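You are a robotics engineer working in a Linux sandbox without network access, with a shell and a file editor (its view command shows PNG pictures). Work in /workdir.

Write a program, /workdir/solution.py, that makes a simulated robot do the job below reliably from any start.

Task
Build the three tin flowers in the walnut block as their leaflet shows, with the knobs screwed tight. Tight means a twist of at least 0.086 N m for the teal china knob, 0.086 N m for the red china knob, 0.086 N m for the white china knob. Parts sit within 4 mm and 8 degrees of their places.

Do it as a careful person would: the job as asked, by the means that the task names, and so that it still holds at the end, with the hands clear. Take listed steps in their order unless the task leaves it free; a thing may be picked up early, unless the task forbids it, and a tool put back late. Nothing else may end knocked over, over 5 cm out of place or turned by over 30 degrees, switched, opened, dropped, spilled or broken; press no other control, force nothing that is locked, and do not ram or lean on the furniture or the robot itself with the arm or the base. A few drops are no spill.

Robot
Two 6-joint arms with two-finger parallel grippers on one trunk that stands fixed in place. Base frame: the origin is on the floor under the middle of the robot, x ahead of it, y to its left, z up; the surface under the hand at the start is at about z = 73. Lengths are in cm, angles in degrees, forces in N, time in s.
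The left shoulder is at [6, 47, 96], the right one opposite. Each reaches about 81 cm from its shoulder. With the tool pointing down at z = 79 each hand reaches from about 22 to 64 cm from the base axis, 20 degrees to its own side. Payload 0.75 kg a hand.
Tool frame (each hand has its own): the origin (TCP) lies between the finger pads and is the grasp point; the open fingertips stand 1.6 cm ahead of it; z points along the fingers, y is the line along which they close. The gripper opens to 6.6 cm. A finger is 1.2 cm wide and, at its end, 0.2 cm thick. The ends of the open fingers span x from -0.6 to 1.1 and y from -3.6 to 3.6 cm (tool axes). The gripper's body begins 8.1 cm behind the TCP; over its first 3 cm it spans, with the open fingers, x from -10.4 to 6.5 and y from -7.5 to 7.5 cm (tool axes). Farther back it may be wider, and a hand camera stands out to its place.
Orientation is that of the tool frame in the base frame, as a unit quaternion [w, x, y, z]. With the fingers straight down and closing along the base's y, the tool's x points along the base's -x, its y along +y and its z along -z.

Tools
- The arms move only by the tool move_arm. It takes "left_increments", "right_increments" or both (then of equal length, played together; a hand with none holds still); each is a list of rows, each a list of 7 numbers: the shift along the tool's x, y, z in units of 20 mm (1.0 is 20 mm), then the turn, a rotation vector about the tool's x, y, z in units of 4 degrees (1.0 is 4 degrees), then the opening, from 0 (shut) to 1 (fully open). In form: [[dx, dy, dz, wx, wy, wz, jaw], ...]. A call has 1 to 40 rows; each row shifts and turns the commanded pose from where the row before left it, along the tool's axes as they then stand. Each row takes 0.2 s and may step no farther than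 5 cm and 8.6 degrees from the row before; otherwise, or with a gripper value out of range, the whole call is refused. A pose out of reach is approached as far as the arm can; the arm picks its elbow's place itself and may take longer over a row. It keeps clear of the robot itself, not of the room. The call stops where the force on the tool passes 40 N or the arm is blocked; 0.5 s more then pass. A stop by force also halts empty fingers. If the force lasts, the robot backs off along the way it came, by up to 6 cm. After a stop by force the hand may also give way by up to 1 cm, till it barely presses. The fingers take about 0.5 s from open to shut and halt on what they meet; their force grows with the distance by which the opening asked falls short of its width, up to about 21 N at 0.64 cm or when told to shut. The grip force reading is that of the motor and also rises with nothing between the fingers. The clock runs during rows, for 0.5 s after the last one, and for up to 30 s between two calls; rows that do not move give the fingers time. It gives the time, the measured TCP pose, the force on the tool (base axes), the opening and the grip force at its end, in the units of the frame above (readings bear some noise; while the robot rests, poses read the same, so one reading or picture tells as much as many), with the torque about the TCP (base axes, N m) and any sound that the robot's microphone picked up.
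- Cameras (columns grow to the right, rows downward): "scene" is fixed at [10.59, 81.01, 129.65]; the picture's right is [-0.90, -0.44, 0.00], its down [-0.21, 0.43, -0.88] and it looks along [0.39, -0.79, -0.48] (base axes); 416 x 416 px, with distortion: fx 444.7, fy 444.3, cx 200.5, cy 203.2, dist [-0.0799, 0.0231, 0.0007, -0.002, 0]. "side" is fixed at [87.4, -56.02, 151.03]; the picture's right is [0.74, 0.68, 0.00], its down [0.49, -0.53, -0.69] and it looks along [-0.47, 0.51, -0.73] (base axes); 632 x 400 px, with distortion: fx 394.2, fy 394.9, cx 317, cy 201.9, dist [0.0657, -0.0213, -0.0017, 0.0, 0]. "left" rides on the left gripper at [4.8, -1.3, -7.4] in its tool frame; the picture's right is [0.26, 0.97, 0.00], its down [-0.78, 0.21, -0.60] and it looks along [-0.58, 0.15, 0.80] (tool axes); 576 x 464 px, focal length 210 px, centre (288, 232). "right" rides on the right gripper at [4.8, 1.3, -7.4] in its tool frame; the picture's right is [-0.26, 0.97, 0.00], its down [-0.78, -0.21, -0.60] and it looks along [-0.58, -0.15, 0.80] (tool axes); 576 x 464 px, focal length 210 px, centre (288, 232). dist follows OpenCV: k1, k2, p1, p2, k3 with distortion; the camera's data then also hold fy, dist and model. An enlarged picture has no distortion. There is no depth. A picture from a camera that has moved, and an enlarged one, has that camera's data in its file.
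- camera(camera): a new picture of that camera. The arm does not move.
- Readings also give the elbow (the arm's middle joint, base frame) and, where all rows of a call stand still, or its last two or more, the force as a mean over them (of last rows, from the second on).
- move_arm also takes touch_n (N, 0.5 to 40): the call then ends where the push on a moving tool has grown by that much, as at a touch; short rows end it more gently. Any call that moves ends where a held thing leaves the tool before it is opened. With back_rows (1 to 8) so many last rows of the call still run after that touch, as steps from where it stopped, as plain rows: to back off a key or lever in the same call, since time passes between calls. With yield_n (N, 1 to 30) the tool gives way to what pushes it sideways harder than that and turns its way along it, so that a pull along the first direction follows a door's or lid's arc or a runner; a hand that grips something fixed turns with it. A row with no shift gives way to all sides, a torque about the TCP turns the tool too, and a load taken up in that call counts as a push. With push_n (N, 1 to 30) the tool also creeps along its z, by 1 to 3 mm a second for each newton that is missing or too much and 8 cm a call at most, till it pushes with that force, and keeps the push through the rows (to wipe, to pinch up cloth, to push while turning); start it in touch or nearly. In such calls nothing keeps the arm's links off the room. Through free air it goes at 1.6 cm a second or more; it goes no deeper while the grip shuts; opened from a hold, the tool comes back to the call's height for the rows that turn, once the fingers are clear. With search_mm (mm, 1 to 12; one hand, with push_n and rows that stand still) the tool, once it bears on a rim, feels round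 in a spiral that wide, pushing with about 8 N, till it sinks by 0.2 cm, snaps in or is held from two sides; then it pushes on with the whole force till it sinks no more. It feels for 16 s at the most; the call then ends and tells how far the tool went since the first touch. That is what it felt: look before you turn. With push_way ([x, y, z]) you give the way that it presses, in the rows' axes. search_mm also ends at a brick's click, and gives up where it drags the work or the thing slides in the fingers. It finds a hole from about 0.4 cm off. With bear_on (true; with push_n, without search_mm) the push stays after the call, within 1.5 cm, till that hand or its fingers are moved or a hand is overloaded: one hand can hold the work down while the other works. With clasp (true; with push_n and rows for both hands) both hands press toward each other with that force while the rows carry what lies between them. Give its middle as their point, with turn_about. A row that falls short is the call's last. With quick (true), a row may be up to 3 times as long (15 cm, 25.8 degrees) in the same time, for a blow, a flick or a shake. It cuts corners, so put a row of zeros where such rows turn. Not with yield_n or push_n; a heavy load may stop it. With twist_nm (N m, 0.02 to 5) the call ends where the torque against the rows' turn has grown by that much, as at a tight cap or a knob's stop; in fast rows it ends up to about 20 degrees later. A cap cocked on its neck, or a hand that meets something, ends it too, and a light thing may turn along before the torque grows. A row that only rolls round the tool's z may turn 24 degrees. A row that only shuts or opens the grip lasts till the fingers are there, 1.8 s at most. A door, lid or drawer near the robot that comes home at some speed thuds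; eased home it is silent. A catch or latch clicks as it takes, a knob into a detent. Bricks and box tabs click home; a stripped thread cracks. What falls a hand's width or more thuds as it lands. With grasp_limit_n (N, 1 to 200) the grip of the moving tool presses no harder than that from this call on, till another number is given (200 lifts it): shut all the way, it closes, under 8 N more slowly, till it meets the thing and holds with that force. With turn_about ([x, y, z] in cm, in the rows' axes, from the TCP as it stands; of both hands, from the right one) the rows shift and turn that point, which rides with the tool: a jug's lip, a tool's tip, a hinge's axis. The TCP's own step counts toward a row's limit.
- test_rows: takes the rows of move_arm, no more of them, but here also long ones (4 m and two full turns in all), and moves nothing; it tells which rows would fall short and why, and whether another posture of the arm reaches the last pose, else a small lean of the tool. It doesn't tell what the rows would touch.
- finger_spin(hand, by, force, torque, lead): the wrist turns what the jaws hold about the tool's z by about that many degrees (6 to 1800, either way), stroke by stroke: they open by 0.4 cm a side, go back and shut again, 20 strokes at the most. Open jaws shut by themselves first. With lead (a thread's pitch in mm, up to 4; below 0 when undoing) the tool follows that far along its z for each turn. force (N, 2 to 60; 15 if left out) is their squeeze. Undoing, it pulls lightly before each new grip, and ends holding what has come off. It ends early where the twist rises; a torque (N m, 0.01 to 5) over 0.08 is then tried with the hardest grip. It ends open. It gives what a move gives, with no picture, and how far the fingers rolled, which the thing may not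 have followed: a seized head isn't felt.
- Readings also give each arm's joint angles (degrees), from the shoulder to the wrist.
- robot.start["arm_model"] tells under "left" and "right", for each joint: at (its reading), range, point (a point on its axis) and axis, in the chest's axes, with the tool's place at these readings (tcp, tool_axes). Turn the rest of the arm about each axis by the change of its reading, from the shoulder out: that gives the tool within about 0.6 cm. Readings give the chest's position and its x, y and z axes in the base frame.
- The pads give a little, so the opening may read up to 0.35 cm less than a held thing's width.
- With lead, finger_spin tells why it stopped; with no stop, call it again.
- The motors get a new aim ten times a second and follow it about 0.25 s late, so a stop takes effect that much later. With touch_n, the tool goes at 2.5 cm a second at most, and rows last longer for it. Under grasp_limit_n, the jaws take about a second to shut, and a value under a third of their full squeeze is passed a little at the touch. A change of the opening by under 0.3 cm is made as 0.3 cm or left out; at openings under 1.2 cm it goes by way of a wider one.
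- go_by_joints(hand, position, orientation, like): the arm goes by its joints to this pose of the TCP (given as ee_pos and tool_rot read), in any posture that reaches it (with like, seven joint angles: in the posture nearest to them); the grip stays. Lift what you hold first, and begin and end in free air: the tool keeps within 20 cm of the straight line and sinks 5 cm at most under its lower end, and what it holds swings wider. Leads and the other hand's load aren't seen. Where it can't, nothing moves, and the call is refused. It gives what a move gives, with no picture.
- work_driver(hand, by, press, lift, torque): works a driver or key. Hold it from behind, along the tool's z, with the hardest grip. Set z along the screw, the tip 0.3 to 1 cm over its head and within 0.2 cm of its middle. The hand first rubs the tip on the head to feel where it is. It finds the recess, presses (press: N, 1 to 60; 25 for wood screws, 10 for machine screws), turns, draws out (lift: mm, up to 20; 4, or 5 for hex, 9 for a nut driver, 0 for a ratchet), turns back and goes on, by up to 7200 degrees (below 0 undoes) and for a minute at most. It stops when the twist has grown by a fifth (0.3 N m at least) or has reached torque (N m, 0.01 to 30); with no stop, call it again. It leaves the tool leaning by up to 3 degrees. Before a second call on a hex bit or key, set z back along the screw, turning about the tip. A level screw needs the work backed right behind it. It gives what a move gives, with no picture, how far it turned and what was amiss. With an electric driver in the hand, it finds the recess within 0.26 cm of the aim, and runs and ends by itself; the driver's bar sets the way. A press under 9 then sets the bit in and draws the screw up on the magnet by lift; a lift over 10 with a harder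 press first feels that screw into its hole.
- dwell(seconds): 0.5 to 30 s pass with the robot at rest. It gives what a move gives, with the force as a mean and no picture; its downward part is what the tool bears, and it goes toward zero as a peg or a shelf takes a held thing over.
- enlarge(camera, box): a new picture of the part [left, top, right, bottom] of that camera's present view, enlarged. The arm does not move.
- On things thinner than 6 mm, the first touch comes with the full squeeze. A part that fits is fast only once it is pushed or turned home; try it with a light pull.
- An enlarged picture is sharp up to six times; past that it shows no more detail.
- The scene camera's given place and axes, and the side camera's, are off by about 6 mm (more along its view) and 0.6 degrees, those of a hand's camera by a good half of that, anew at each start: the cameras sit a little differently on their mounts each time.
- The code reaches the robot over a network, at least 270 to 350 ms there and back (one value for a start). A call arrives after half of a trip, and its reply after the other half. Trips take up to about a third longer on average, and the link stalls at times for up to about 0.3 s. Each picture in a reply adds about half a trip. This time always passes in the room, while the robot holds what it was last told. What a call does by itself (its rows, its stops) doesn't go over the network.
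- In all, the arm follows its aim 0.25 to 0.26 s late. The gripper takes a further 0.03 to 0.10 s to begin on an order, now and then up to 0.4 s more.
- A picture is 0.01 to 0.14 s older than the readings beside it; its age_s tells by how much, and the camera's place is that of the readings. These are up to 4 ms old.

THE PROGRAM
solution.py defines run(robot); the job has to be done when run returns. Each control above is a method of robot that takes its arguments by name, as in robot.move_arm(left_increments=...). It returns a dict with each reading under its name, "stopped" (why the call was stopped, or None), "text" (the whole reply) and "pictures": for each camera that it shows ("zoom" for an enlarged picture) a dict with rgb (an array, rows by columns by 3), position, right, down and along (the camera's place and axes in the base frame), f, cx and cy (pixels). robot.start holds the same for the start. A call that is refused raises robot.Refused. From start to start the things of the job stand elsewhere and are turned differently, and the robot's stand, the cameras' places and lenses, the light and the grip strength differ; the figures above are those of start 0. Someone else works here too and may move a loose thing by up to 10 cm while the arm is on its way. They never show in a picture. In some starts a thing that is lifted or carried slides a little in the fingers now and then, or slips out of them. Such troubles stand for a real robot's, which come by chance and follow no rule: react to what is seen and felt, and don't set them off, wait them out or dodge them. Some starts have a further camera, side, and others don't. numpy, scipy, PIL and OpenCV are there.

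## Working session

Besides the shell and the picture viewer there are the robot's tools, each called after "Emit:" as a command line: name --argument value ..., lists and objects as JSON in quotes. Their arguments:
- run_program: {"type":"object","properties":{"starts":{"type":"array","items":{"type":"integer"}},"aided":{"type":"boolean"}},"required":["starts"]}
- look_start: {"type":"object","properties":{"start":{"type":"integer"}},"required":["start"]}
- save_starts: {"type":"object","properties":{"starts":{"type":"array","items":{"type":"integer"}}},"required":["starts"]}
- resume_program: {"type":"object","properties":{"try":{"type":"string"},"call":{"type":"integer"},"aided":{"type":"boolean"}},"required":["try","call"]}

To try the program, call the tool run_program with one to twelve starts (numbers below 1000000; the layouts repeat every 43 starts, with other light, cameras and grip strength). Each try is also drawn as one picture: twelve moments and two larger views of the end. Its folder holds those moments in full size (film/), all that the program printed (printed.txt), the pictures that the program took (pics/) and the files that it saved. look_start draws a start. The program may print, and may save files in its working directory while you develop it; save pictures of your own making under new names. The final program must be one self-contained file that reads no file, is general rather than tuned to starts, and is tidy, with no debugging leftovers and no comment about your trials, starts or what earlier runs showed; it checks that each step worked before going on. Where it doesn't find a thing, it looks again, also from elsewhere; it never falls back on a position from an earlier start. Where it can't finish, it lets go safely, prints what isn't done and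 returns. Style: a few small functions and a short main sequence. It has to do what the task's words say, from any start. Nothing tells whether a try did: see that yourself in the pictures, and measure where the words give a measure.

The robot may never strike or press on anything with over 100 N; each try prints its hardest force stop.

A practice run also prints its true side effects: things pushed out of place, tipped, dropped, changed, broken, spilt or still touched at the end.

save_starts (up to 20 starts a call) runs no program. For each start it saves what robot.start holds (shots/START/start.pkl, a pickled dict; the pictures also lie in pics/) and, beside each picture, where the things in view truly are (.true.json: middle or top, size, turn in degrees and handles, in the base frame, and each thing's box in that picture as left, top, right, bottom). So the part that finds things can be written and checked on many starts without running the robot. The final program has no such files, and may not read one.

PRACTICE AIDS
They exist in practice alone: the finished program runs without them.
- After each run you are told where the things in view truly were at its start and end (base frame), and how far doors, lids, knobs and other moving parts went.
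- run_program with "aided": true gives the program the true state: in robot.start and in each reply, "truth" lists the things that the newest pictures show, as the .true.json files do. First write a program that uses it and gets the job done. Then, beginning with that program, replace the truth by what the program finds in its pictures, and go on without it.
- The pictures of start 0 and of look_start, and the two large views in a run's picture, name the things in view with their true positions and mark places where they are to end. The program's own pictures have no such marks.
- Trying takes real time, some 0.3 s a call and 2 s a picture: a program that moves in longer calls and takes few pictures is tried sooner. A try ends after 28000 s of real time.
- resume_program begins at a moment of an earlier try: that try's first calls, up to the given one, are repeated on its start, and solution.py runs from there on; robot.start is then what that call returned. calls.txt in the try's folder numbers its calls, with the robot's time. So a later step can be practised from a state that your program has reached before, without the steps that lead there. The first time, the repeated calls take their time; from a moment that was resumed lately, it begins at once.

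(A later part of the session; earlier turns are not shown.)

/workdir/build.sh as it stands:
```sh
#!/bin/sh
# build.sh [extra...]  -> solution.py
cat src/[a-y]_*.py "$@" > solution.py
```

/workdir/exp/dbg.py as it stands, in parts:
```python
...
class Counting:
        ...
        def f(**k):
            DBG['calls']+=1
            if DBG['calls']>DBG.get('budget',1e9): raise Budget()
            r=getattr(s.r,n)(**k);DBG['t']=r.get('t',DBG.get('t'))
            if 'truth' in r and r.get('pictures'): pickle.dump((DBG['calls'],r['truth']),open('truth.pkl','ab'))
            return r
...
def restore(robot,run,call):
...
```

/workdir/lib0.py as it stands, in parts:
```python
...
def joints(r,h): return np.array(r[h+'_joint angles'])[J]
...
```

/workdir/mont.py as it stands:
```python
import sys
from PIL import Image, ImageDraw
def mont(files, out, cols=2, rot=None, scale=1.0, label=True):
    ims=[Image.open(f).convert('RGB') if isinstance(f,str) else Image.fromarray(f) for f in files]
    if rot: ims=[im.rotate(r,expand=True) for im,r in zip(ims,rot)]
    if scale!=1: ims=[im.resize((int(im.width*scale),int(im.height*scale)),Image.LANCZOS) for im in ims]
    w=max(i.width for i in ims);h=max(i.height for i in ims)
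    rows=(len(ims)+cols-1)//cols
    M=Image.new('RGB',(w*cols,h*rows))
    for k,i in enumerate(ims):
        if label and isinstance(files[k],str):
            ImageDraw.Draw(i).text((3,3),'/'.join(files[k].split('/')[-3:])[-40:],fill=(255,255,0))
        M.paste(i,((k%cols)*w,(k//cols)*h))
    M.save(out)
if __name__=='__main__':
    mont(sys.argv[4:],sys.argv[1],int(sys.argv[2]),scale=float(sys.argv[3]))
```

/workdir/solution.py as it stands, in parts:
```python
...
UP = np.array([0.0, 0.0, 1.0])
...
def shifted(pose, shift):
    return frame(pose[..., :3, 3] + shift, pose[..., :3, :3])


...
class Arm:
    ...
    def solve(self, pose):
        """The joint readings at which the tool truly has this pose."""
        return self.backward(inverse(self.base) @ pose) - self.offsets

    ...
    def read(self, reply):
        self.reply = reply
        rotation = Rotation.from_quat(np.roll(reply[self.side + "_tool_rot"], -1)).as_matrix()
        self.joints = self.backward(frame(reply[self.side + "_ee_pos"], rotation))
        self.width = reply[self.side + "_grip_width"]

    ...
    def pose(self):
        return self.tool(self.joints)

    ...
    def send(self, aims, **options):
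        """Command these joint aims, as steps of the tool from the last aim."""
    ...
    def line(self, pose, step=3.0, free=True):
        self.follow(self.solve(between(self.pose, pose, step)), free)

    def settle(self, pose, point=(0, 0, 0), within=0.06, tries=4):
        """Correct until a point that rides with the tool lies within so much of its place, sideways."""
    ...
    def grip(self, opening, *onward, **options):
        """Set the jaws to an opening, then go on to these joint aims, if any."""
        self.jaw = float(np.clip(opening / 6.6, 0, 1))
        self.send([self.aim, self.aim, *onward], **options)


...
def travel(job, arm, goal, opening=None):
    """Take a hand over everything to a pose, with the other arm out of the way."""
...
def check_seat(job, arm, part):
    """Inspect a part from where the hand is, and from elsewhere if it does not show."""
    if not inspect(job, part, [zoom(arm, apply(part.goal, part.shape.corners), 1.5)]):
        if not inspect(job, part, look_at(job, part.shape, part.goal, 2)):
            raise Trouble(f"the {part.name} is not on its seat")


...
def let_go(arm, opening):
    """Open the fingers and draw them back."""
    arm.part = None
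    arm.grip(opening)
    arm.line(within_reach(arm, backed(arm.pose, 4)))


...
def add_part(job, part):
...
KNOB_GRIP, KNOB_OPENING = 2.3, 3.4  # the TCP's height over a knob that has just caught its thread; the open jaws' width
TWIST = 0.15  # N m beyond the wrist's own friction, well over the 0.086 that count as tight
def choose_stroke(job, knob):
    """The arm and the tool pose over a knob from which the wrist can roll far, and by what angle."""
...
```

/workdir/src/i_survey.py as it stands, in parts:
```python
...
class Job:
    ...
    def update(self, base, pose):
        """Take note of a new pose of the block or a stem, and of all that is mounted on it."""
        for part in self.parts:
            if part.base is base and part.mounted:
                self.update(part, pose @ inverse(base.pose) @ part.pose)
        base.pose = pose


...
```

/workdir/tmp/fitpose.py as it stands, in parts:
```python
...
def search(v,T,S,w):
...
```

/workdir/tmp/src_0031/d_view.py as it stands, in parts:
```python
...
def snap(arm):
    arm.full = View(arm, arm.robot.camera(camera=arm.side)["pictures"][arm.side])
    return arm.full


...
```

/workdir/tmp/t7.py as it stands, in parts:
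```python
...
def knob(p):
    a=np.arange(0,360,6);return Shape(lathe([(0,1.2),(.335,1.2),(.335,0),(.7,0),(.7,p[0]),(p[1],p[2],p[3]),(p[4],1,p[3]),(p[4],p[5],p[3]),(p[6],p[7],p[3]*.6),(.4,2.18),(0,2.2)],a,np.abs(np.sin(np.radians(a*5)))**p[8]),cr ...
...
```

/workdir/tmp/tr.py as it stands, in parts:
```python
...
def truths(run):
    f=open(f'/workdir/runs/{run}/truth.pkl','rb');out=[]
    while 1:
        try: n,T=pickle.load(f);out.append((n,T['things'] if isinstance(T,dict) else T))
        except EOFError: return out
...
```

```bash
cd /workdir; ls runs/027_start4/job*; sed -n 235,258p runs/027_start4/log.txt | cut -c1-220; cd tmp; python -c "
from tr import *
T=truths('027_start4')
for t in T[-1][1]: print(t)
" | cut -c1-250
```

```text
runs/027_start4/job0138.pkl
runs/027_start4/job0144.pkl
runs/027_start4/job0212.pkl
runs/027_start4/job0240.pkl
runs/027_start4/job0264.pkl
runs/027_start4/job0281.pkl
runs/027_start4/job0301.pkl
runs/027_start4/job0325.pkl
runs/027_start4/job0346.pkl
runs/027_start4/job0369.pkl
runs/027_start4/job0392.pkl
runs/027_start4/job0414.pkl
runs/027_start4/job0431.pkl
runs/027_start4/job0452.pkl
runs/027_start4/job0470.pkl
runs/027_start4/job0516.pkl
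runs/027_start4/job0536.pkl
runs/027_start4/job0659.pkl
runs/027_start4/job0766.pkl
runs/027_start4/job0828.pkl
runs/027_start4/job0891.pkl
runs/027_start4/job0892.pkl
[536] == checkpoint tall flower's pinion cpu 123 t 1119.8 
[536] fetch white knob ((left True 4.26) (right True inf) (left False 6.26) (left False 4.83)) (3.14 0.00) 
[536] pick white knob left [-5.47 20.56  0.  ] tilt 0.00 lean -15.00 az 150 
[539]    seen 0.93 d[-0.06 -0.03 -0.  ] r[-0.   0.  -0.1]  #90
[545]    at [-0.11 -0.03  0.02] 
[547]    width 2.49 
[549]    refit white knob 0.89 d[0.06 0.03 0.01] r[ 0.2  0.1 -0.2]  #91
[549] TROUBLE no arm gets there without touching something ((left [-35.57  27.83 106.52 -16.89  55.5  -52.94] 2.49)) 
[550] set down white knob [-6.6 20.4  0. ] 0.00 0.19 
[659] surveyed block [-6.47 -2.45 -0.01] -88.94 missing () tilted () 
[659] fetch white knob ((left True 4.42) (right True inf) (left False 6.42) (left False 4.79)) (3.11 0.00) 
[659] pick white knob left [-6.61 20.31 -0.02] tilt 0.02 lean 37.50 az 90 
[661]    seen 0.79 d[ 0.1  -0.17 -0.01] r[-0.  -0.  -0.3]  #92
[663]    at [0.03 0.01 0.01] 
[665]    width 2.49 
[667]    refit white knob 0.92 d[0.03 0.   0.06] r[ 0.4  0.2 -0.1]  #93
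[667]    seat 3.50 release 0.00 heading 1.65 
[670]    refit white knob 0.81 d[-0.16 -0.01 -0.51] r[-0.7  0.4 -0.3]  #94
[670]    refit short stem 0.72 d[-0.  0.  0.] r[-0.1 -0.  -0. ]  #95
[675]    engage [ 0.01 -0.03  0.49] [ 0.03  0.02 -0.98] (6.10 -27.60 3.80) 2.49 
[676]    home [ 0.01  0.02 -0.48] (0.70 -8.10 -1.00) 2.49 [-75.51  60.71  38.29  38.7   76.81 -83.61] 
[679]    sits white knob 0.79 (-0.08 0)  #96
[679] stroke white knob right 120 [60.] (inf 2.67) 
[682]    sits white knob 0.92 (0.02 0)  #97
{'name': 'walnut block', 'centre': [32.6, -2.5, 76.1], 'size': [22.4, 8.4, 3.8], 'yaw': -89.0, 'tilt': 0, 'foot_top_z': [74.2, 78.0]}
{'name': 'middle stem', 'centre': [32.5, 4.7, 81.3], 'size': [1.2, 1.2, 11.0], 'yaw': -90.0, 'tilt': 0, 'foot_top_z': [75.8, 86.8]}
{'name': 'leaf sleeve', 'centre': [32.6, -2.5, 80.1], 'size': [6.3, 1.6, 2.2], 'yaw': -111.0, 'tilt': 0, 'foot_top_z': [79.0, 81.2]}
{'name': 'short green spindle', 'centre': [32.5, 4.7, 82.8], 'size': [1.9, 1.9, 3.2], 'yaw': 116.0, 'tilt': 0, 'foot_top_z': [81.2, 84.4]}
{'name': 'copper tart tin', 'centre': [32.5, 4.7, 85.0], 'size': [5.6, 5.6, 1.3], 'yaw': -172.0, 'tilt': 0, 'foot_top_z': [84.4, 85.7]}
{'name': 'dark pinion', 'centre': [32.6, -2.5, 88.4], 'size': [2.7, 2.7, 1.2], 'yaw': 149.0, 'tilt': 0, 'foot_top_z': [87.8, 89.0]}
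{'name': 'tall stem', 'centre': [32.6, -2.5, 82.9], 'size': [1.2, 1.2, 14.3], 'yaw': 2.0, 'tilt': 0, 'foot_top_z': [75.8, 90.0]}
{'name': 'leaf sleeve', 'centre': [32.8, -9.7, 80.1], 'size': [6.3, 1.6, 2.2], 'yaw': -69.0, 'tilt': 0, 'foot_top_z': [79.0, 81.2]}
{'name': 'long green spindle', 'centre': [32.6, -2.5, 84.4], 'size': [1.9, 1.9, 6.4], 'yaw': -128.0, 'tilt': 0, 'foot_top_z': [81.2, 87.6]}
{'name': 'silver tart tin', 'centre': [32.6, -2.5, 88.2], 'size': [5.6, 5.6, 1.3], 'yaw': -31.0, 'tilt': 0, 'foot_top_z': [87.6, 88.9]}
{'name': 'dark pinion', 'centre': [32.8, -9.7, 82.0], 'size': [2.7, 2.7, 1.2], 'yaw': -131.0, 'tilt': 0, 'foot_top_z': [81.4, 82.6]}
{'name': 'short stem', 'centre': [32.7, -9.7, 79.7], 'size': [1.2, 1.2, 7.8], 'yaw': 177.0, 'tilt': 0, 'foot_top_z': [75.8, 83.6]}
{'name': 'leaf sleeve', 'centre': [32.5, 4.7, 80.1], 'size': [6.3, 1.6, 2.2], 'yaw': -64.0, 'tilt': 0, 'foot_top_z': [79.0, 81.2]}
{'name': 'brass tart tin', 'centre': [32.8, -9.7, 81.8], 'size': [5.6, 5.6, 1.3], 'yaw': -103.0, 'tilt': 0, 'foot_top_z': [81.2, 82.5]}
{'name': 'dark pinion', 'centre': [32.5, 4.7, 85.2], 'size': [2.7, 2.7, 1.2], 'yaw': 63.0, 'tilt': 0, 'foot_top_z': [84.6, 85.8]}
{'name': 'teal china knob', 'centre': [32.5, 4.7, 86.9], 'size': [2.6, 2.6, 2.2], 'yaw': 46.0, 'tilt': 0, 'foot_top_z': [85.8, 88.0]}
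```

```bash
cd /workdir; cat > exp/tr.py <<'EOF'
def w_(a,p): return (a+p/2)%p-p/2
def stack(robot,fl):
    T=robot.camera(camera='scene')['truth'];T=T['things'] if isinstance(T,dict) else T
    B=next(t for t in T if 'block' in t['name']);a=np.radians(B['yaw']);R=np.array([[np.cos(a),np.sin(a)],[-np.sin(a),np.cos(a)]]);out={}
    h,lv=dict(S=(7.2,30),M=(-7.2,25),T=(0,-20))[fl]
    for t in T:
        x,y=R@(np.array(t['centre'][:2])-B['centre'][:2]);k=t['name'].split()[-1];d=t['yaw']-B['yaw']
        if np.hypot(x-h,y)<1 and k in('stem','sleeve','tin','pinion'): out[k]=dict(stem=w_(d,90),sleeve=w_(d-lv,180),tin=w_(d,30),pinion=w_(d,30))[k]
    return '/'.join(f'{out[k]:.0f}' if k in out else '.' for k in('stem','sleeve','tin','pinion'))+f"b{B['yaw']:.0f}"
def over(job,knob):
    arm,tool,stroke=choose_stroke(job,knob)
    travel(job,arm,shifted(tool,UP*4),KNOB_OPENING);check_seat(job,arm,knob)
    tool=shifted(tool,(knob.pose-knob.goal)[:3,3]*[1,1,0]);travel(job,arm,shifted(tool,UP*4),KNOB_OPENING)
    arm.line(shifted(tool,UP));arm.line(tool,1);arm.settle(tool);return arm,tool,stroke
R6=np.eye(6)[5]
EOF
cat > exp/k4.py <<'EOF'
def run(robot):
    robot=Counting(robot);job=restore(robot,'027_start4',659);white,teal,red=job.parts[-3:]
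    add_part(job,white);arm,tool,stroke=over(job,white);S=lambda:stack(robot,'S');start=arm.aim.copy();print('begin',S())
    for k in range(8):
        arm.grip(KNOB_OPENING,start);a=S();arm.grip(0,start+R6*stroke,twist_nm=TWIST);print('comb',k,a,S(),arm.pose[:3,3]-tool[:3,3])
    for k in range(8):
        arm.grip(KNOB_OPENING);a=S();arm.send([start]);b=S();arm.grip(0);c=S();arm.send([start+R6*stroke],twist_nm=TWIST);print('sep',k,a,b,c,S(),arm.pose[:3,3]-tool[:3,3])
    for k in range(8):
        arm.grip(KNOB_OPENING,start);a=S();arm.grip(0,start+R6*stroke,twist_nm=TWIST,grasp_limit_n=5);print('comb5',k,a,S(),arm.pose[:3,3]-tool[:3,3])
    for k in range(8):
        arm.grip(KNOB_OPENING);a=S();arm.send([start]);b=S();arm.grip(0);c=S();arm.send([start+R6*stroke],twist_nm=TWIST);print('sep5',k,a,b,c,S(),arm.pose[:3,3]-tool[:3,3])
    for k in range(8):
        arm.grip(KNOB_OPENING);a=S();arm.send([start]);b=S();arm.grip(0,grasp_limit_n=200);c=S();arm.send([start+R6*stroke],twist_nm=TWIST);print('end',k,a,b,c,S(),arm.joints[5]-start[5],arm.reply['stopped'] is not None)
    let_go(arm,KNOB_OPENING);print(S())
EOF
./build.sh exp/dbg.py exp/tr.py exp/k4.py; python -c "import ast;ast.parse(open('solution.py').read())"
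```

```text
(no output)
```

Emit:
resume_program --try "027_start4" --call 659 --aided true

```text
start 4: the program ran to its end; ended at 1811 s after 297 calls; force stops 0; side effects: none; picture: runs/028_start4/film.png
truly, at the start (base frame, cm): walnut block middle [42.5, 0.0, 76.1], turned -90.0 degrees; middle stem middle [51.0, 31.0, 79.7], turned -90.0 degrees; leaf sleeve middle [50.1, 38.5, 74.1], turned -172.0 degrees; short green spindle middle [35.5, 1.5, 75.8], turned 113.0 degrees; copper tart tin middle [52.3, -12.0, 74.8], turned -175.0 degrees; dark pinion middle [56.3, -29.9, 74.3], turned -150.0 degrees; tall stem middle [51.0, 24.5, 81.3], turned -90.0 degrees; leaf sleeve middle [27.1, 8.4, 75.3], turned -76.0 degrees; long green spindle middle [52.5, 14.2, 77.4], turned -62.0 degrees; silver tart tin middle [45.6, -20.6, 74.8], turned -64.0 degrees; dark pinion middle [44.0, -34.3, 74.8], turned 31.0 degrees; short stem middle [51.0, 18.0, 78.1], turned -90.0 degrees; leaf sleeve middle [30.7, 29.3, 75.3], turned 144.0 degrees; brass tart tin middle [35.9, -29.6, 74.8], turned -105.0 degrees; dark pinion middle [52.2, -1.7, 74.8], turned 122.0 degrees; teal china knob middle [31.6, -11.9, 75.3], turned 77.0 degrees
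truly, at the end (base frame, cm): walnut block middle [32.6, -2.5, 76.1], turned -89.0 degrees; middle stem middle [32.5, 4.7, 81.3], turned -88.0 degrees; leaf sleeve middle [32.5, -2.5, 80.1], turned -104.0 degrees; short green spindle middle [32.5, 4.8, 82.8], turned 120.0 degrees; copper tart tin middle [32.4, 4.8, 85.0], turned -168.0 degrees; dark pinion middle [32.6, -2.5, 88.4], turned 157.0 degrees; tall stem middle [32.6, -2.5, 82.9], turned 1.0 degrees; leaf sleeve middle [32.7, -9.6, 80.1], turned -59.0 degrees; long green spindle middle [32.5, -2.4, 84.4], turned -121.0 degrees; silver tart tin middle [32.5, -2.4, 88.2], turned -23.0 degrees; dark pinion middle [32.7, -9.6, 82.0], turned -124.0 degrees; short stem middle [32.7, -9.7, 79.7], turned -179.0 degrees; leaf sleeve middle [32.5, 4.8, 80.1], turned -60.0 degrees; brass tart tin middle [32.7, -9.6, 81.8], turned -93.0 degrees; dark pinion middle [32.4, 4.8, 85.2], turned 67.0 degrees; teal china knob middle [29.9, -21.6, 75.3], turned 75.0 degrees
9 -1/3/1/0b-89 -1/3/0/0b-89 [0.14 0.04 0.03]
sep 1 -1/3/1/0b-89 -1/3/1/0b-89 0/3/1/0b-89 -2/2/-1/-2b-89 [0.07 0.06 0.09]
sep 2 -1/2/-1/-1b-89 -1/2/-1/-1b-89 -1/2/-1/-1b-89 -2/1/-2/-2b-89 [0.09 0.08 0.09]
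sep 3 -1/1/-1/-2b-89 -1/1/-1/-2b-89 -1/2/-1/-2b-89 -1/2/-1/-2b-89 [0.14 0.1  0.1 ]
sep 4 -1/2/-1/-2b-89 -1/2/-1/-2b-89 -1/2/-1/-2b-89 -2/1/-2/-3b-89 [0.12 0.09 0.09]
sep 5 -1/2/-1/-2b-89 -1/2/-1/-2b-89 -1/3/0/-2b-89 -2/1/-2/-3b-89 [0.08 0.08 0.09]
sep 6 -2/1/-2/-3b-89 -2/1/-2/-3b-89 -1/1/-2/-3b-89 -2/1/-2/-3b-89 [0.11 0.09 0.08]
sep 7 -1/1/-2/-3b-89 -1/1/-2/-3b-89 -1/2/-1/-2b-89 -1/2/-2/-3b-89 [0.14 0.12 0.11]
comb5 0 -1/2/-1/-2b-89 -3/0/-3/-4b-89 [0.06 0.11 0.09]
comb5 1 -2/1/-3/-4b-89 -2/0/-3/-4b-89 [0.08 0.08 0.08]
comb5 2 -2/0/-3/-4b-89 -2/0/-3/-4b-89 [0.1  0.13 0.09]
comb5 3 -2/0/-3/-4b-89 -2/0/-3/-4b-89 [0.15 0.15 0.13]
comb5 4 -1/1/-3/-4b-89 -2/0/-3/-5b-89 [0.08 0.12 0.11]
comb5 5 -2/0/-3/-4b-89 -2/0/-4/-5b-89 [0.06 0.12 0.08]
comb5 6 -2/0/-4/-5b-89 -2/0/-3/-4b-89 [0.13 0.17 0.16]
comb5 7 0/1/-2/-4b-89 -2/-1/-4/-6b-89 [0.09 0.16 0.17]
sep5 0 -1/0/-3/-5b-89 -1/0/-3/-5b-89 -1/0/-4/-5b-89 -1/0/-4/-5b-89 [0.13 0.09 0.14]
sep5 1 0/1/-3/-4b-89 0/1/-3/-4b-89 0/1/-3/-4b-89 -2/-1/-5/-6b-89 [0.08 0.1  0.19]
sep5 2 -1/-1/-4/-5b-89 -1/-1/-4/-5b-89 -1/-1/-4/-5b-89 -2/-1/-5/-6b-89 [0.08 0.08 0.17]
sep5 3 -2/-1/-5/-6b-89 -2/-1/-5/-6b-89 -2/-1/-5/-6b-89 -2/-2/-6/-7b-89 [0.07 0.09 0.17]
sep5 4 -2/-2/-5/-6b-89 -2/-2/-5/-6b-89 -2/-2/-5/-6b-89 -2/-2/-5/-6b-89 [0.09 0.13 0.18]
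sep5 5 -2/-2/-5/-6b-89 -2/-2/-5/-6b-89 -2/-1/-5/-6b-89 -2/-2/-5/-7b-89 [0.1  0.06 0.14]
sep5 6 -2/-1/-5/-6b-89 -2/-1/-5/-6b-89 -2/-1/-5/-6b-89 -2/-2/-5/-6b-89 [0.09 0.1  0.13]
sep5 7 -2/-1/-5/-6b-89 -2/-1/-5/-6b-89 -2/-1/-5/-6b-89 -3/-3/-7/-8b-89 [0.07 0.08 0.17]
end 0 -3/-3/-6/-8b-89 -3/-3/-6/-8b-89 -3/-2/-6/-7b-89 -2/-1/-5/-6b-89 59.604485532526674 False
end 1 -1/-1/-5/-6b-89 -1/-1/-5/-6b-89 -1/-1/-4/-5b-89 -1/0/-4/-5b-89 59.549296390992794 False
end 2 -1/0/-3/-4b-89 -1/0/-3/-4b-89 0/0/-3/-4b-89 -2/-2/-5/-6b-89 59.51799035721936 False
end 3 -2/-1/-5/-6b-89 -2/-1/-5/-6b-89 -2/-1/-5/-6b-89 -2/-1/-5/-6b-89 59.51324352150507 False
end 4 -1/-1/-5/-6b-89 -1/-1/-5/-6b-89 -1/0/-4/-5b-89 -4/-3/-7/-8b-89 59.00972610218833 False
end 5 -2/-2/-6/-7b-89 -2/-2/-6/-7b-89 -2/-1/-5/-6b-89 -2/-2/-6/-7b-89 13.57798977793108 True
end 6 -2/-2/-6/-7b-89 -2/-2/-6/-7b-89 -2/-2/-6/-7b-89 0/1/-3/-4b-89 5.535244695646199 True
end 7 0/1/-3/-4b-89 0/1/-3/-4b-89 0/1/-3/-4b-89 0/0/-4/-5b-89 6.99230986247764 True
0/0/-4/-5b-89
```

```bash
cd /workdir; cat runs/028_start4/printed.txt | head -20; cat runs/028_start4/log.txt | cut -c1-160
```

```text
begin 0/7/5/5b-89
comb 0 0/7/5/5b-89 -2/5/3/3b-89 [ 0.03  0.06 -0.05]
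comb 1 -2/5/3/3b-89 -2/5/2/3b-89 [ 0.1   0.05 -0.02]
comb 2 -1/5/3/3b-89 -2/5/3/2b-89 [ 0.1   0.07 -0.02]
comb 3 -1/5/3/2b-89 -2/4/2/1b-89 [ 0.08  0.02 -0.02]
comb 4 -2/4/2/1b-89 -2/3/1/1b-89 [ 0.08  0.01 -0.03]
comb 5 -1/4/1/1b-89 -2/3/1/0b-89 [ 0.05  0.01 -0.01]
comb 6 -1/3/1/0b-89 -1/3/1/1b-89 [0.12 0.03 0.02]
comb 7 0/4/2/1b-89 -2/2/0/-1b-89 [0.07 0.05 0.07]
sep 0 -1/2/0/-1b-89 -1/2/0/-1b-89 -1/3/1/0b-89 -1/3/0/0b-89 [0.14 0.04 0.03]
sep 1 -1/3/1/0b-89 -1/3/1/0b-89 0/3/1/0b-89 -2/2/-1/-2b-89 [0.07 0.06 0.09]
sep 2 -1/2/-1/-1b-89 -1/2/-1/-1b-89 -1/2/-1/-1b-89 -2/1/-2/-2b-89 [0.09 0.08 0.09]
sep 3 -1/1/-1/-2b-89 -1/1/-1/-2b-89 -1/2/-1/-2b-89 -1/2/-1/-2b-89 [0.14 0.1  0.1 ]
sep 4 -1/2/-1/-2b-89 -1/2/-1/-2b-89 -1/2/-1/-2b-89 -2/1/-2/-3b-89 [0.12 0.09 0.09]
sep 5 -1/2/-1/-2b-89 -1/2/-1/-2b-89 -1/3/0/-2b-89 -2/1/-2/-3b-89 [0.08 0.08 0.09]
sep 6 -2/1/-2/-3b-89 -2/1/-2/-3b-89 -1/1/-2/-3b-89 -2/1/-2/-3b-89 [0.11 0.09 0.08]
sep 7 -1/1/-2/-3b-89 -1/1/-2/-3b-89 -1/2/-1/-2b-89 -1/2/-2/-3b-89 [0.14 0.12 0.11]
comb5 0 -1/2/-1/-2b-89 -3/0/-3/-4b-89 [0.06 0.11 0.09]
comb5 1 -2/1/-3/-4b-89 -2/0/-3/-4b-89 [0.08 0.08 0.08]
comb5 2 -2/0/-3/-4b-89 -2/0/-3/-4b-89 [0.1  0.13 0.09]
[659] fetch white knob ((left True 4.42) (right True inf) (left False 6.42) (left False 4.79)) (3.11 0.00) 
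[659] pick white knob left [-6.61 20.31 -0.02] tilt 0.02 lean 37.50 az 90 
[661]    seen 0.80 d[ 0.1  -0.2  -0.01] r[-0.  -0.  -0.5]  #1
[665]    at [0.03 0.   0.01] 
[667]    width 2.49 
[669]    refit white knob 0.90 d[ 0.05 -0.    0.09] r[ 0.5  0.2 -0.2]  #2
[669]    seat 3.55 release 0.00 heading 1.41 
[672]    refit white knob 0.85 d[-0.08 -0.06 -0.27] r[-0.2  0.1 -0.7]  #3
[672]    refit short stem 0.67 d[ 0. -0.  0.] r[-0.7 -0.   0. ]  #4
[679]    engage [-0.1   0.1   0.11] [ 0.14 -0.19 -0.15] (-5.70 20.40 -1.20) 2.49 
[682]    refit white knob 0.78 d[0.17 0.08 0.21] r[ 0.8  0.3 -0.3]  #5
[682]    refit short stem 0.71 d[-0.  0. -0.] r[ 0.1 -0.1 -0. ]  #6
[686]    engage [ 0.01 -0.03  0.42] [ 0.18 -0.05 -0.51] (-2.00 7.10 1.90) 2.49 
[687]    home [0.17 0.03 0.06] (-4.40 16.90 -2.10) 2.49 [-75.01  61.24  36.35  36.75  78.01 -83.16] 
[690]    sits white knob 0.77 (-0.21 0)  #7
[690] stroke white knob right 120 [60.] (inf 2.72) 
[693]    sits white knob 0.89 (-0.00 0)  #8
```

```bash
cd /workdir; cat > exp/k5.py <<'EOF'
def run(robot):
    robot=Counting(robot);job=restore(robot,'027_start4',659);white,teal,red=job.parts[-3:]
    add_part(job,white);arm,tool,stroke=over(job,white);S=lambda:stack(robot,'S');print('begin',S(),stack(robot,'T'))
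    def at(shift=(0,0,0)):
        t=shifted(tool,shift);arm.grip(KNOB_OPENING);arm.line(shifted(t,UP*.8));arm.line(t,1);arm.settle(t);return arm.aim.copy()
    def rep(name,k): print(name,k,S(),arm.pose[:3,3]-tool[:3,3],arm.reply[arm.side+'_force'],flush=True)
    def plain(start,n,a,b,op=KNOB_OPENING):
        for k in range(n): arm.grip(op,start+R6*a);arm.grip(0,start+R6*b)
    start=at();plain(start,6,0,60);rep('pre',0)
    def down(d): return arm.solve(shifted(tool,-UP*d))-arm.solve(tool)
    def slow(start,n,a,b):
        s=np.sign(b-a)
        for k in range(n): arm.grip(KNOB_OPENING,start+R6*a);arm.grip(0,*[start+R6*(a+s*x) for x in(0,0,1,2,3,4,6,8,12,54,57,59,60)])
    def press(start,n,a,b):
        v=down(.4);v+=np.sign(v)*arm.FRICTION*[0,1,1,0,1,0]
        for k in range(n): arm.grip(KNOB_OPENING,start+R6*a);arm.grip(0,start+R6*a,start+R6*a+v,start+R6*a+v,start+R6*b+v,start+R6*b+v,start+R6*b)
    for name,f,sh in(('slow',slow,(0,0,0)),('press',press,(0,0,0)),('x-',plain,(-.2,0,0)),('y+',plain,(0,.2,0))):
        start=at(sh);f(start,20,0,60);rep(name,'fwd');f(start,20,60,0);rep(name,'back')
    start=at()
    for b in (90,120,150):
        plain(start,3,0,b,3.0);rep('long',b);print(stack(robot,'T'),arm.joints[5]-start[5])
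    let_go(arm,KNOB_OPENING);print(S())
EOF
./build.sh exp/dbg.py exp/tr.py exp/k5.py; python -c "import ast;ast.parse(open('solution.py').read())"
```

```text
(no output)
```

Emit:
resume_program --try "027_start4" --call 659 --aided true

```text
start 4: the program ran to its end; ended at 2737 s after 430 calls; force stops 0; side effects: none; picture: runs/029_start4/film.png
truly, at the start (base frame, cm): walnut block middle [42.5, 0.0, 76.1], turned -90.0 degrees; middle stem middle [51.0, 31.0, 79.7], turned -90.0 degrees; leaf sleeve middle [50.1, 38.5, 74.1], turned -172.0 degrees; short green spindle middle [35.5, 1.5, 75.8], turned 113.0 degrees; copper tart tin middle [52.3, -12.0, 74.8], turned -175.0 degrees; dark pinion middle [56.3, -29.9, 74.3], turned -150.0 degrees; tall stem middle [51.0, 24.5, 81.3], turned -90.0 degrees; leaf sleeve middle [27.1, 8.4, 75.3], turned -76.0 degrees; long green spindle middle [52.5, 14.2, 77.4], turned -62.0 degrees; silver tart tin middle [45.6, -20.6, 74.8], turned -64.0 degrees; dark pinion middle [44.0, -34.3, 74.8], turned 31.0 degrees; short stem middle [51.0, 18.0, 78.1], turned -90.0 degrees; leaf sleeve middle [30.7, 29.3, 75.3], turned 144.0 degrees; brass tart tin middle [35.9, -29.6, 74.8], turned -105.0 degrees; dark pinion middle [52.2, -1.7, 74.8], turned 122.0 degrees; teal china knob middle [31.6, -11.9, 75.3], turned 77.0 degrees
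truly, at the end (base frame, cm): walnut block middle [32.6, -2.4, 76.1], turned -89.0 degrees; middle stem middle [32.5, 4.8, 81.3], turned -88.0 degrees; leaf sleeve middle [32.6, -2.4, 80.1], turned -104.0 degrees; copper tart tin middle [32.5, 4.9, 85.0], turned -168.0 degrees; dark pinion middle [32.6, -2.4, 88.4], turned 157.0 degrees; tall stem middle [32.6, -2.4, 82.9], turned 1.0 degrees; leaf sleeve middle [32.8, -9.6, 80.1], turned -67.0 degrees; long green spindle middle [32.6, -2.3, 84.4], turned -121.0 degrees; silver tart tin middle [32.6, -2.3, 88.2], turned -23.0 degrees; dark pinion middle [32.8, -9.6, 82.0], turned -130.0 degrees; leaf sleeve middle [32.5, 4.8, 80.1], turned -60.0 degrees; brass tart tin middle [32.8, -9.6, 81.8], turned -102.0 degrees; dark pinion middle [32.5, 4.9, 85.2], turned 67.0 degrees; teal china knob middle [29.9, -21.6, 75.3], turned 75.0 degrees; red china knob middle [38.6, -39.6, 74.1], turned 71.0 degrees; white china knob middle [32.7, -9.6, 83.9], turned 138.0 degrees
begin ././4/4b-89 0/5/6/6b-89
pre 0 ././-1/-1b-89 [-0.07 -0.01  0.04] [-3.1, -2.2, -0.1]
slow fwd ././-7/-8b-89 [0.07 0.02 0.11] [-5.5, -7.6, -0.9]
slow back ././-1/-1b-89 [-0.04  0.12  0.27] [-5.1, -4.6, -0.3]
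press fwd ././-6/-6b-89 [-0.11  0.    0.19] [-0.4, -0.2, -0.4]
press back ././-3/-3b-89 [-0.2   0.12  0.49] [-6.8, -10.7, 0.9]
x- fwd ././-6/-6b-89 [-0.1   0.11  0.18] [-0.3, -2.1, -1.0]
x- back ././0/2b-89 [-0.09 -0.11  0.17] [-4.7, -7.2, 0.4]
y+ fwd ././-9/-8b-89 [0.2  0.17 0.25] [-0.4, -2.5, 0.5]
y+ back ././-4/-3b-89 [-0.11  0.28  0.36] [-0.5, 0.7, 1.1]
long 90 ././-10/-8b-89 [-0.13  0.12  0.1 ] [-6.5, -7.6, 0.5]
0/5/6/6b-89 89.63522731546567
long 120 ././-11/-9b-89 [-0.14  0.13  0.12] [-1.9, -3.3, -0.6]
0/5/6/6b-89 119.71453238776688
long 150 ././-13/-11b-89 [-0.09  0.15  0.16] [0.6, 1.1, 0.3]
0/5/6/6b-89 149.74760777988627
././-13/-11b-89
```

```bash
cd /workdir; cat runs/029_start4/printed.txt
```

```text
begin ././4/4b-89 0/5/6/6b-89
pre 0 ././-1/-1b-89 [-0.07 -0.01  0.04] [-3.1, -2.2, -0.1]
slow fwd ././-7/-8b-89 [0.07 0.02 0.11] [-5.5, -7.6, -0.9]
slow back ././-1/-1b-89 [-0.04  0.12  0.27] [-5.1, -4.6, -0.3]
press fwd ././-6/-6b-89 [-0.11  0.    0.19] [-0.4, -0.2, -0.4]
press back ././-3/-3b-89 [-0.2   0.12  0.49] [-6.8, -10.7, 0.9]
x- fwd ././-6/-6b-89 [-0.1   0.11  0.18] [-0.3, -2.1, -1.0]
x- back ././0/2b-89 [-0.09 -0.11  0.17] [-4.7, -7.2, 0.4]
y+ fwd ././-9/-8b-89 [0.2  0.17 0.25] [-0.4, -2.5, 0.5]
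y+ back ././-4/-3b-89 [-0.11  0.28  0.36] [-0.5, 0.7, 1.1]
long 90 ././-10/-8b-89 [-0.13  0.12  0.1 ] [-6.5, -7.6, 0.5]
0/5/6/6b-89 89.63522731546567
long 120 ././-11/-9b-89 [-0.14  0.13  0.12] [-1.9, -3.3, -0.6]
0/5/6/6b-89 119.71453238776688
long 150 ././-13/-11b-89 [-0.09  0.15  0.16] [0.6, 1.1, 0.3]
0/5/6/6b-89 149.74760777988627
././-13/-11b-89
```

```bash
cd /workdir/tmp; for f in S M T; do echo == $f; python tr.py $f $(cd ../runs; ls -d 027_start{2,4,6,8,9,12,14,20} 026*) | grep -v '^0' | sed 's/.*|\([^|]*|[^|]*|[^|]*|\)$/\1/'; done; cd ..; grep -h "stroke" runs/027_start*/log.txt | cut -c1-80
```

```text
== S
== M
== T
[683] stroke white knob right 120 [60.] (inf 2.71) 
[791] stroke teal knob left 0 [150.] (1.00 inf) 
[862] stroke red knob right 60 [150.] (inf 1.00) 
[673] stroke white knob right 120 [60.] (inf 2.57) 
[775] stroke teal knob left 0 [150.] (1.00 inf) 
[844] stroke red knob right 60 [150.] (inf 1.00) 
[842] stroke white knob right 120 [60.] (inf 2.62) 
[796] stroke white knob right 120 [60.] (inf 2.64) 
[901] stroke teal knob left 0 [150.] (1.00 inf) 
[962] stroke red knob right 60 [150.] (inf 1.00) 
[541] stroke white knob left 300 [60.] (2.65 3.60) 
[744] stroke white knob left 300 [60.] (2.67 3.55) 
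[779] stroke teal knob right 45 [150.] (inf 1.00) 
[841] stroke red knob right 60 [150.] (inf 1.00) 
[679] stroke white knob right 120 [60.] (inf 2.67) 
[787] stroke teal knob left 0 [150.] (1.00 inf) 
[849] stroke red knob right 60 [150.] (inf 1.00) 
[960] stroke white knob right 120 [60.] (inf 2.65) 
[1065] stroke teal knob left 0 [150.] (1.00 inf) 
[1137] stroke red knob right 60 [150.] (inf 1.00) 
[712] stroke white knob right 120 [60.] (inf 2.51) 
[820] stroke teal knob left 0 [150.] (1.00 inf) 
[889] stroke red knob right 60 [150.] (inf 1.00) 
[614] stroke white knob right 120 [60.] (inf 2.73) 
[726] stroke teal knob left 0 [150.] (1.00 inf) 
[787] stroke red knob right 60 [150.] (inf 1.00) Traceback (most recent call last):
  File "/workdir/tmp/tr.py", line 21, in <module>
    for n,T in truths(run):
               ~~~~~~^^^^^
  File "/workdir/tmp/tr.py", line 3, in truths
    f=open(f'/workdir/runs/{run}/truth.pkl','rb');out=[]
FileNotFoundError: [Errno 2] No such file or directory: '/workdir/runs/026_start3/truth.pkl'
Traceback (most recent call last):
  File "/workdir/tmp/tr.py", line 21, in <module>
    for n,T in truths(run):
               ~~~~~~^^^^^
  File "/workdir/tmp/tr.py", line 3, in truths
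    f=open(f'/workdir/runs/{run}/truth.pkl','rb');out=[]
FileNotFoundError: [Errno 2] No such file or directory: '/workdir/runs/026_start3/truth.pkl'
Traceback (most recent call last):
  File "/workdir/tmp/tr.py", line 21, in <module>
    for n,T in truths(run):
               ~~~~~~^^^^^
  File "/workdir/tmp/tr.py", line 3, in truths
    f=open(f'/workdir/runs/{run}/truth.pkl','rb');out=[]
FileNotFoundError: [Errno 2] No such file or directory: '/workdir/runs/026_start3/truth.pkl'
```

```bash
cd /workdir/tmp; cat > tr2.py <<'EOF'
from tr import *
import re
for run in sys.argv[1:]:
    L=open(f'/workdir/runs/{run}/log.txt').read();TT=truths(run);out=[]
    for fl,kn in(('S','white'),('M','teal'),('T','red')):
        a=re.search(r'\[(\d+)\] stroke %s knob (\w+)'%kn,L);b=re.search(r'\[(\d+)\] == checkpoint %s'%kn,L)
        if not(a and b): continue
        st={};B=None;snap={}
        for n,T in TT:
            B=next((t for t in T if 'block' in t['name']),B)
            if B is None: continue
            st.update(stack(T,B))
            if n<=int(a[1])+4: snap[0]=dict(st)
            if n<=int(b[1]): snap[1]=dict(st)
        snap[2]=st
        out.append(fl+a[2][0]+' '+' > '.join('/'.join(f'{snap[i].get(fl+k,99):.0f}' for k in('ste','sle','tin','pin')) for i in(0,2)))
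    print(run,' | '.join(out))
EOF
python tr2.py 027_start{2,4,6,8,9,12,14,20}
```

```text
027_start2 Sr 0/4/4/5 > -1/-10/-11/-12 | Ml 0/6/6/8 > 0/1/0/3 | Tr 0/8/5/5 > 1/2/-10/-8
027_start4 Sr 0/7/5/6 > -4/-10/-14/-12 | Ml 0/3/11/6 > -1/0/7/2 | Tr 0/5/6/6 > 1/-2/-2/-2
027_start6 Sr 0/4/5/5 > -3/-7/-7/-7 | Ml 0/4/4/5 > 3/4/3/4 | Tr 0/6/5/6 > -3/-2/-3/-4
027_start8 Sr 1/4/6/7 > -3/-10/-9/-8 | Ml -1/5/5/5 > 3/6/6/7 | Tr 0/4/5/6 > -2/-1/0/1
027_start9 Sr 0/5/5/6 > 2/4/4/5 | Ml 0/5/5/6 > 0/4/3/3 | Tr 0/5/5/6 > 2/-1/1/1
027_start12 Sr 0/6/6/5 > 1/0/-1/-3 | Ml 0/4/4/5 > 1/1/0/3 | Tr 0/5/5/6 > 0/2/2/3
027_start14 Sr 0/5/5/6 > -2/-6/-7/-6 | Ml 0/6/5/6 > 0/4/3/5 | Tr 0/6/5/7 > 0/0/-4/-4
027_start20 Sl 0/3/4/5 > 0/-2/-2/-2 | Mr 0/4/5/6 > 1/2/-2/-3 | Tr 0/5/11/3 > 0/-7/-2/14
```

```bash
cd /workdir; ls runs/006_start3 runs/006_start3/pics | head -60; ls runs/029_start4/film
```

```text
runs/006_start3:
calls.txt
film
film.png
log.pkl
pics
printed.txt
solution.py

runs/006_start3/pics:
000_left.json
000_left.png
000_right.json
000_right.png
000_scene.json
000_scene.png
000_side.json
000_side.png
002_left.json
002_left.png
003_zoom.json
003_zoom.png
004_zoom.json
004_zoom.png
005_zoom.json
005_zoom.png
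006_zoom.json
006_zoom.png
008_zoom.json
008_zoom.png
009_zoom.json
009_zoom.png
010_zoom.json
010_zoom.png
011_zoom.json
011_zoom.png
012_zoom.json
012_zoom.png
015_right.json
015_right.png
016_zoom.json
016_zoom.png
017_zoom.json
017_zoom.png
018_zoom.json
018_zoom.png
019_zoom.json
019_zoom.png
020_zoom.json
020_zoom.png
021_zoom.json
021_zoom.png
022_zoom.json
022_zoom.png
023_zoom.json
023_zoom.png
024_zoom.json
024_zoom.png
027_right.json
027_right.png
00_1342s.png
01_1418s.png
02_1543s.png
03_1727s.png
04_1907s.png
05_2116s.png
06_2252s.png
07_2509s.png
08_2644s.png
09_2700s.png
10_2732s.png
11_2737s.png
```

```bash
cd /workdir; python mont.py tmp/m.png 4 0.55 $(ls runs/006_start3/pics/*.png | tail -20); python mont.py tmp/m2.png 2 1 runs/029_start4/film/09_2700s.png runs/029_start4/film/07_2509s.png
```

```text
(no output)
```

View /workdir/tmp/m.png

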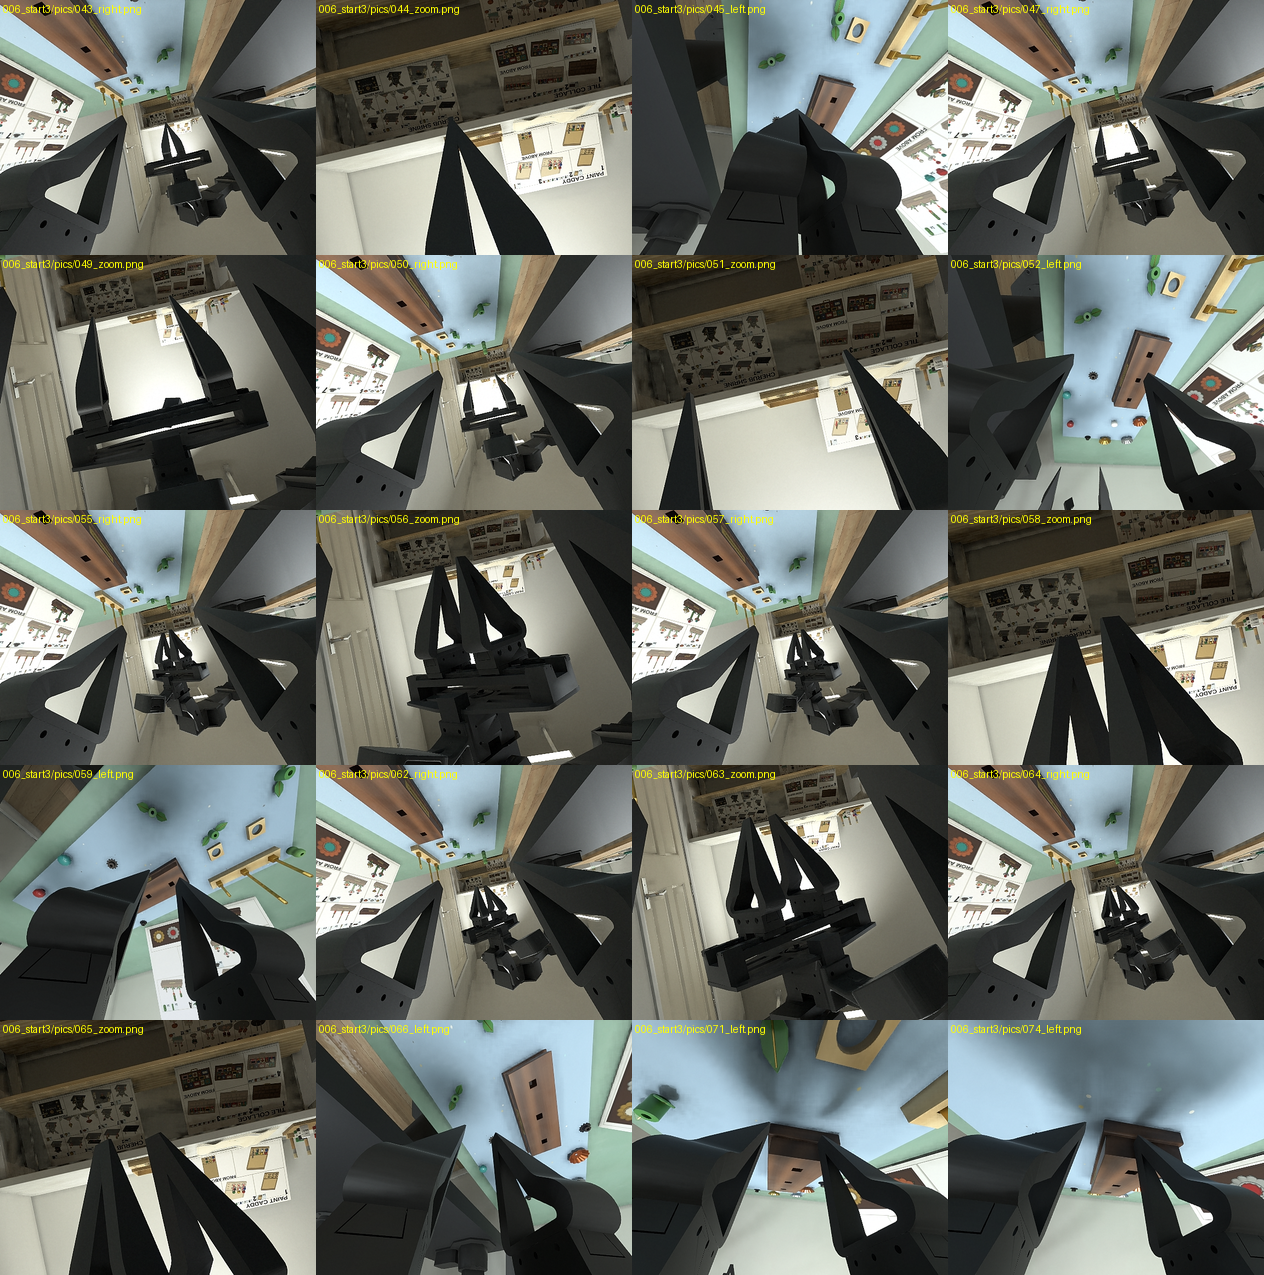

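```bash
cd /workdir/runs; for s in 7 10 19 20; do echo "== $s"; sed -n '1,/checkpoint block/p' 027_start$s/log.txt | grep -A4 "drag\|surveyed" | grep -v "^--\|pick\|seen\|  at \|gleam\|examine" | cut -c1-170 | head -42; done
```

```text
== 7
[133] surveyed block [ 2.4  -6.43 -0.  ] 7.60 missing () tilted ((short flower's leaf sleeve 90)) 
[139] == checkpoint survey cpu 37 t 236.6 
[186] drag right 13 14 (0 1 2) 
[188]    refit block 0.77 d[-0.02  0.02 -0.  ] r[-0. -0. -0.]  #10
[191]    width 5.89 
[192] TROUBLE stopped in row 8 (right hand): the held thing left the tool; the commanded pose is now the measured one ((right [ 33.41  34.14  94.86  27.87  48.78 -92.39] 
[330] surveyed block [ 3.27 -5.62 -0.01] 7.05 missing () tilted ((short flower's leaf sleeve 90)) 
[336] drag right 13 14 (0 0 2) 
[339]    refit block 0.75 d[ 0.03 -0.07 -0.  ] r[ 0.  -0.   0.1]  #14
[343]    width 0.00 
[343] TROUBLE the fingertips missed the block's holes ((right [ 45.8   47.09  69.19 -14.61  76.41 135.75] 0.00)) 
[481] surveyed block [ 3.47 -5.59  0.  ] 6.96 missing () tilted ((middle flower's leaf sleeve 90)) 
[487] drag right 13 14 (1 1 1) 
[490]    refit block 0.80 d[ 0.02  0.04 -0.  ] r[ 0.  -0.   0.1]  #18
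[497]    width 5.89 
[498] TROUBLE stopped in row 7 (right hand): the held thing left the tool; the commanded pose is now the measured one ((right [ 34.86  48.73  64.47  11.89  63.93 -76.86] 
[636] surveyed block [ 4.53 -4.71  0.01] 8.09 missing () tilted ((middle flower's leaf sleeve 90)) 
[642] drag right 13 14 (1 0 0) 
[645]    refit block 0.69 d[ 0.03 -0.05 -0.  ] r[-0.   0.   0.1]  #22
[649]    width 0.00 
[649] TROUBLE the fingertips missed the block's holes ((right [ 34.86  54.38  53.     1.04  71.92 118.13] 0.00)) 
[787] surveyed block [ 3.82 -4.8   0.  ] 8.14 missing () tilted ((middle flower's leaf sleeve 90)) 
[793] drag right 13 14 (0 1 2) 
[796]    refit block 0.78 d[ 0.02  0.01 -0.  ] r[-0.  -0.   0.2]  #26
[801]    width 5.89 
[802] TROUBLE stopped in row 9 (right hand): the held thing left the tool; the commanded pose is now the measured one ((right [ 33.85  36.83  89.55  26.68  51.32 -93.56] 
[803] == checkpoint end cpu 163 t 1439.9 
== 10
[135] surveyed block [ 4.55 -7.65  0.01] -178.42 missing () tilted () 
[135] == checkpoint survey cpu 36 t 194.1 
[168] drag right 14 15 (1 0 2) 
[170]    refit block 0.80 d[-0.05  0.05 -0.  ] r[0.  0.  0.1]  #5
[176]    width 5.89 
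[177] TROUBLE stopped in row 10 (right hand): the held thing left the tool; the commanded pose is now the measured one ((right [ 37.81  49.36  65.01  21.24  59.64 -85.42]
[315] surveyed block [ 3.53 -7.67 -0.  ] -171.33 missing () tilted () 
[315] drag right 13 14 (1 1 0) 
[317]    refit block 0.81 d[-0.06 -0.02 -0.  ] r[0. 0. 0.]  #6
[324]    width 0.00 
[324] TROUBLE the fingertips missed the block's holes ((right [ 42.63  57.06  47.66  -0.8   73.33 121.4 ] 0.00)) 
[461] surveyed block [ 3.63 -7.62 -0.  ] -171.37 missing () tilted () 
[461] drag right 13 14 (1 0 2) 
[463]    refit block 0.79 d[-0.07  0.02 -0.  ] r[ 0.   0.  -0.1]  #7
[470]    width 5.89 
[471] TROUBLE stopped in row 10 (right hand): the held thing left the tool; the commanded pose is now the measured one ((right [ 37.66  49.03  65.61  21.39  61.71 -91.39]
[609] surveyed block [ 2.71 -7.75  0.  ] -165.27 missing () tilted () 
[609] drag right 12 13 (1 1 1) 
[611]    refit block 0.82 d[-0.   -0.05 -0.  ] r[-0.  0. -0.]  #8
[618]    width 0.00 
[618] TROUBLE the fingertips missed the block's holes ((right [ 46.03  60.74  40.44  -9.51  81.87 120.41] 0.00)) 
[755] surveyed block [ 2.75 -7.74 -0.01] -165.21 missing () tilted () 
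[755] drag right 12 13 (1 0 2) 
[757]    refit block 0.81 d[-0.1   0.08 -0.  ] r[ 0.   0.  -0.1]  #9
[760]    width 5.89 
[761] TROUBLE stopped in row 9 (right hand): the held thing left the tool; the commanded pose is now the measured one ((right [ 37.76  49.32  65.28  21.99  63.14 -95.53] 
[762] == checkpoint end cpu 156 t 1267.7 
== 19
[138] surveyed block [ 9.85 -3.04 -0.01] -105.98 missing () tilted () 
[138] == checkpoint survey cpu 38 t 201.6 
[199] drag right 10 11 (1 1 2) 
[201]    refit block 0.79 d[ 0.    0.01 -0.  ] r[-0.  0. -0.]  #9
[207]    width 0.00 
[207] TROUBLE the fingertips missed the block's holes ((right [ 45.32  60.43  43.34 -17.56  67.77  66.53] 0.00)) 
[344] surveyed block [10.76 -0.97 -0.02] -105.93 missing () tilted () 
[344] drag left 10 11 (0 1 3) 
[346]    refit block 0.84 d[0.07 0.   0.  ] r[ 0.   0.  -0.2]  #10
[353]    width 5.89 
[357]    refit block 0.80 d[-0.49  0.05 -0.  ] r[-0.  -0.   0.2]  #11
[357] == checkpoint block cpu 82 t 635.2 
== 20
[139] surveyed block [ 4.91 -4.4   0.  ] 159.12 missing () tilted ((short flower's leaf sleeve 15) (tall flower's pinion 46)) 
[152] == checkpoint survey cpu 39 t 278.9 
[181] drag right 11 12 (0 0 2) 
[184]    refit block 0.83 d[-0.01 -0.   -0.  ] r[ 0.  0. -0.]  #11
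[188]    width 5.89 
[192]    refit block 0.81 d[-0.34  0.01  0.  ] r[ 0.  -0.   0.3]  #12
[192] == checkpoint block cpu 45 t 380.8 
```

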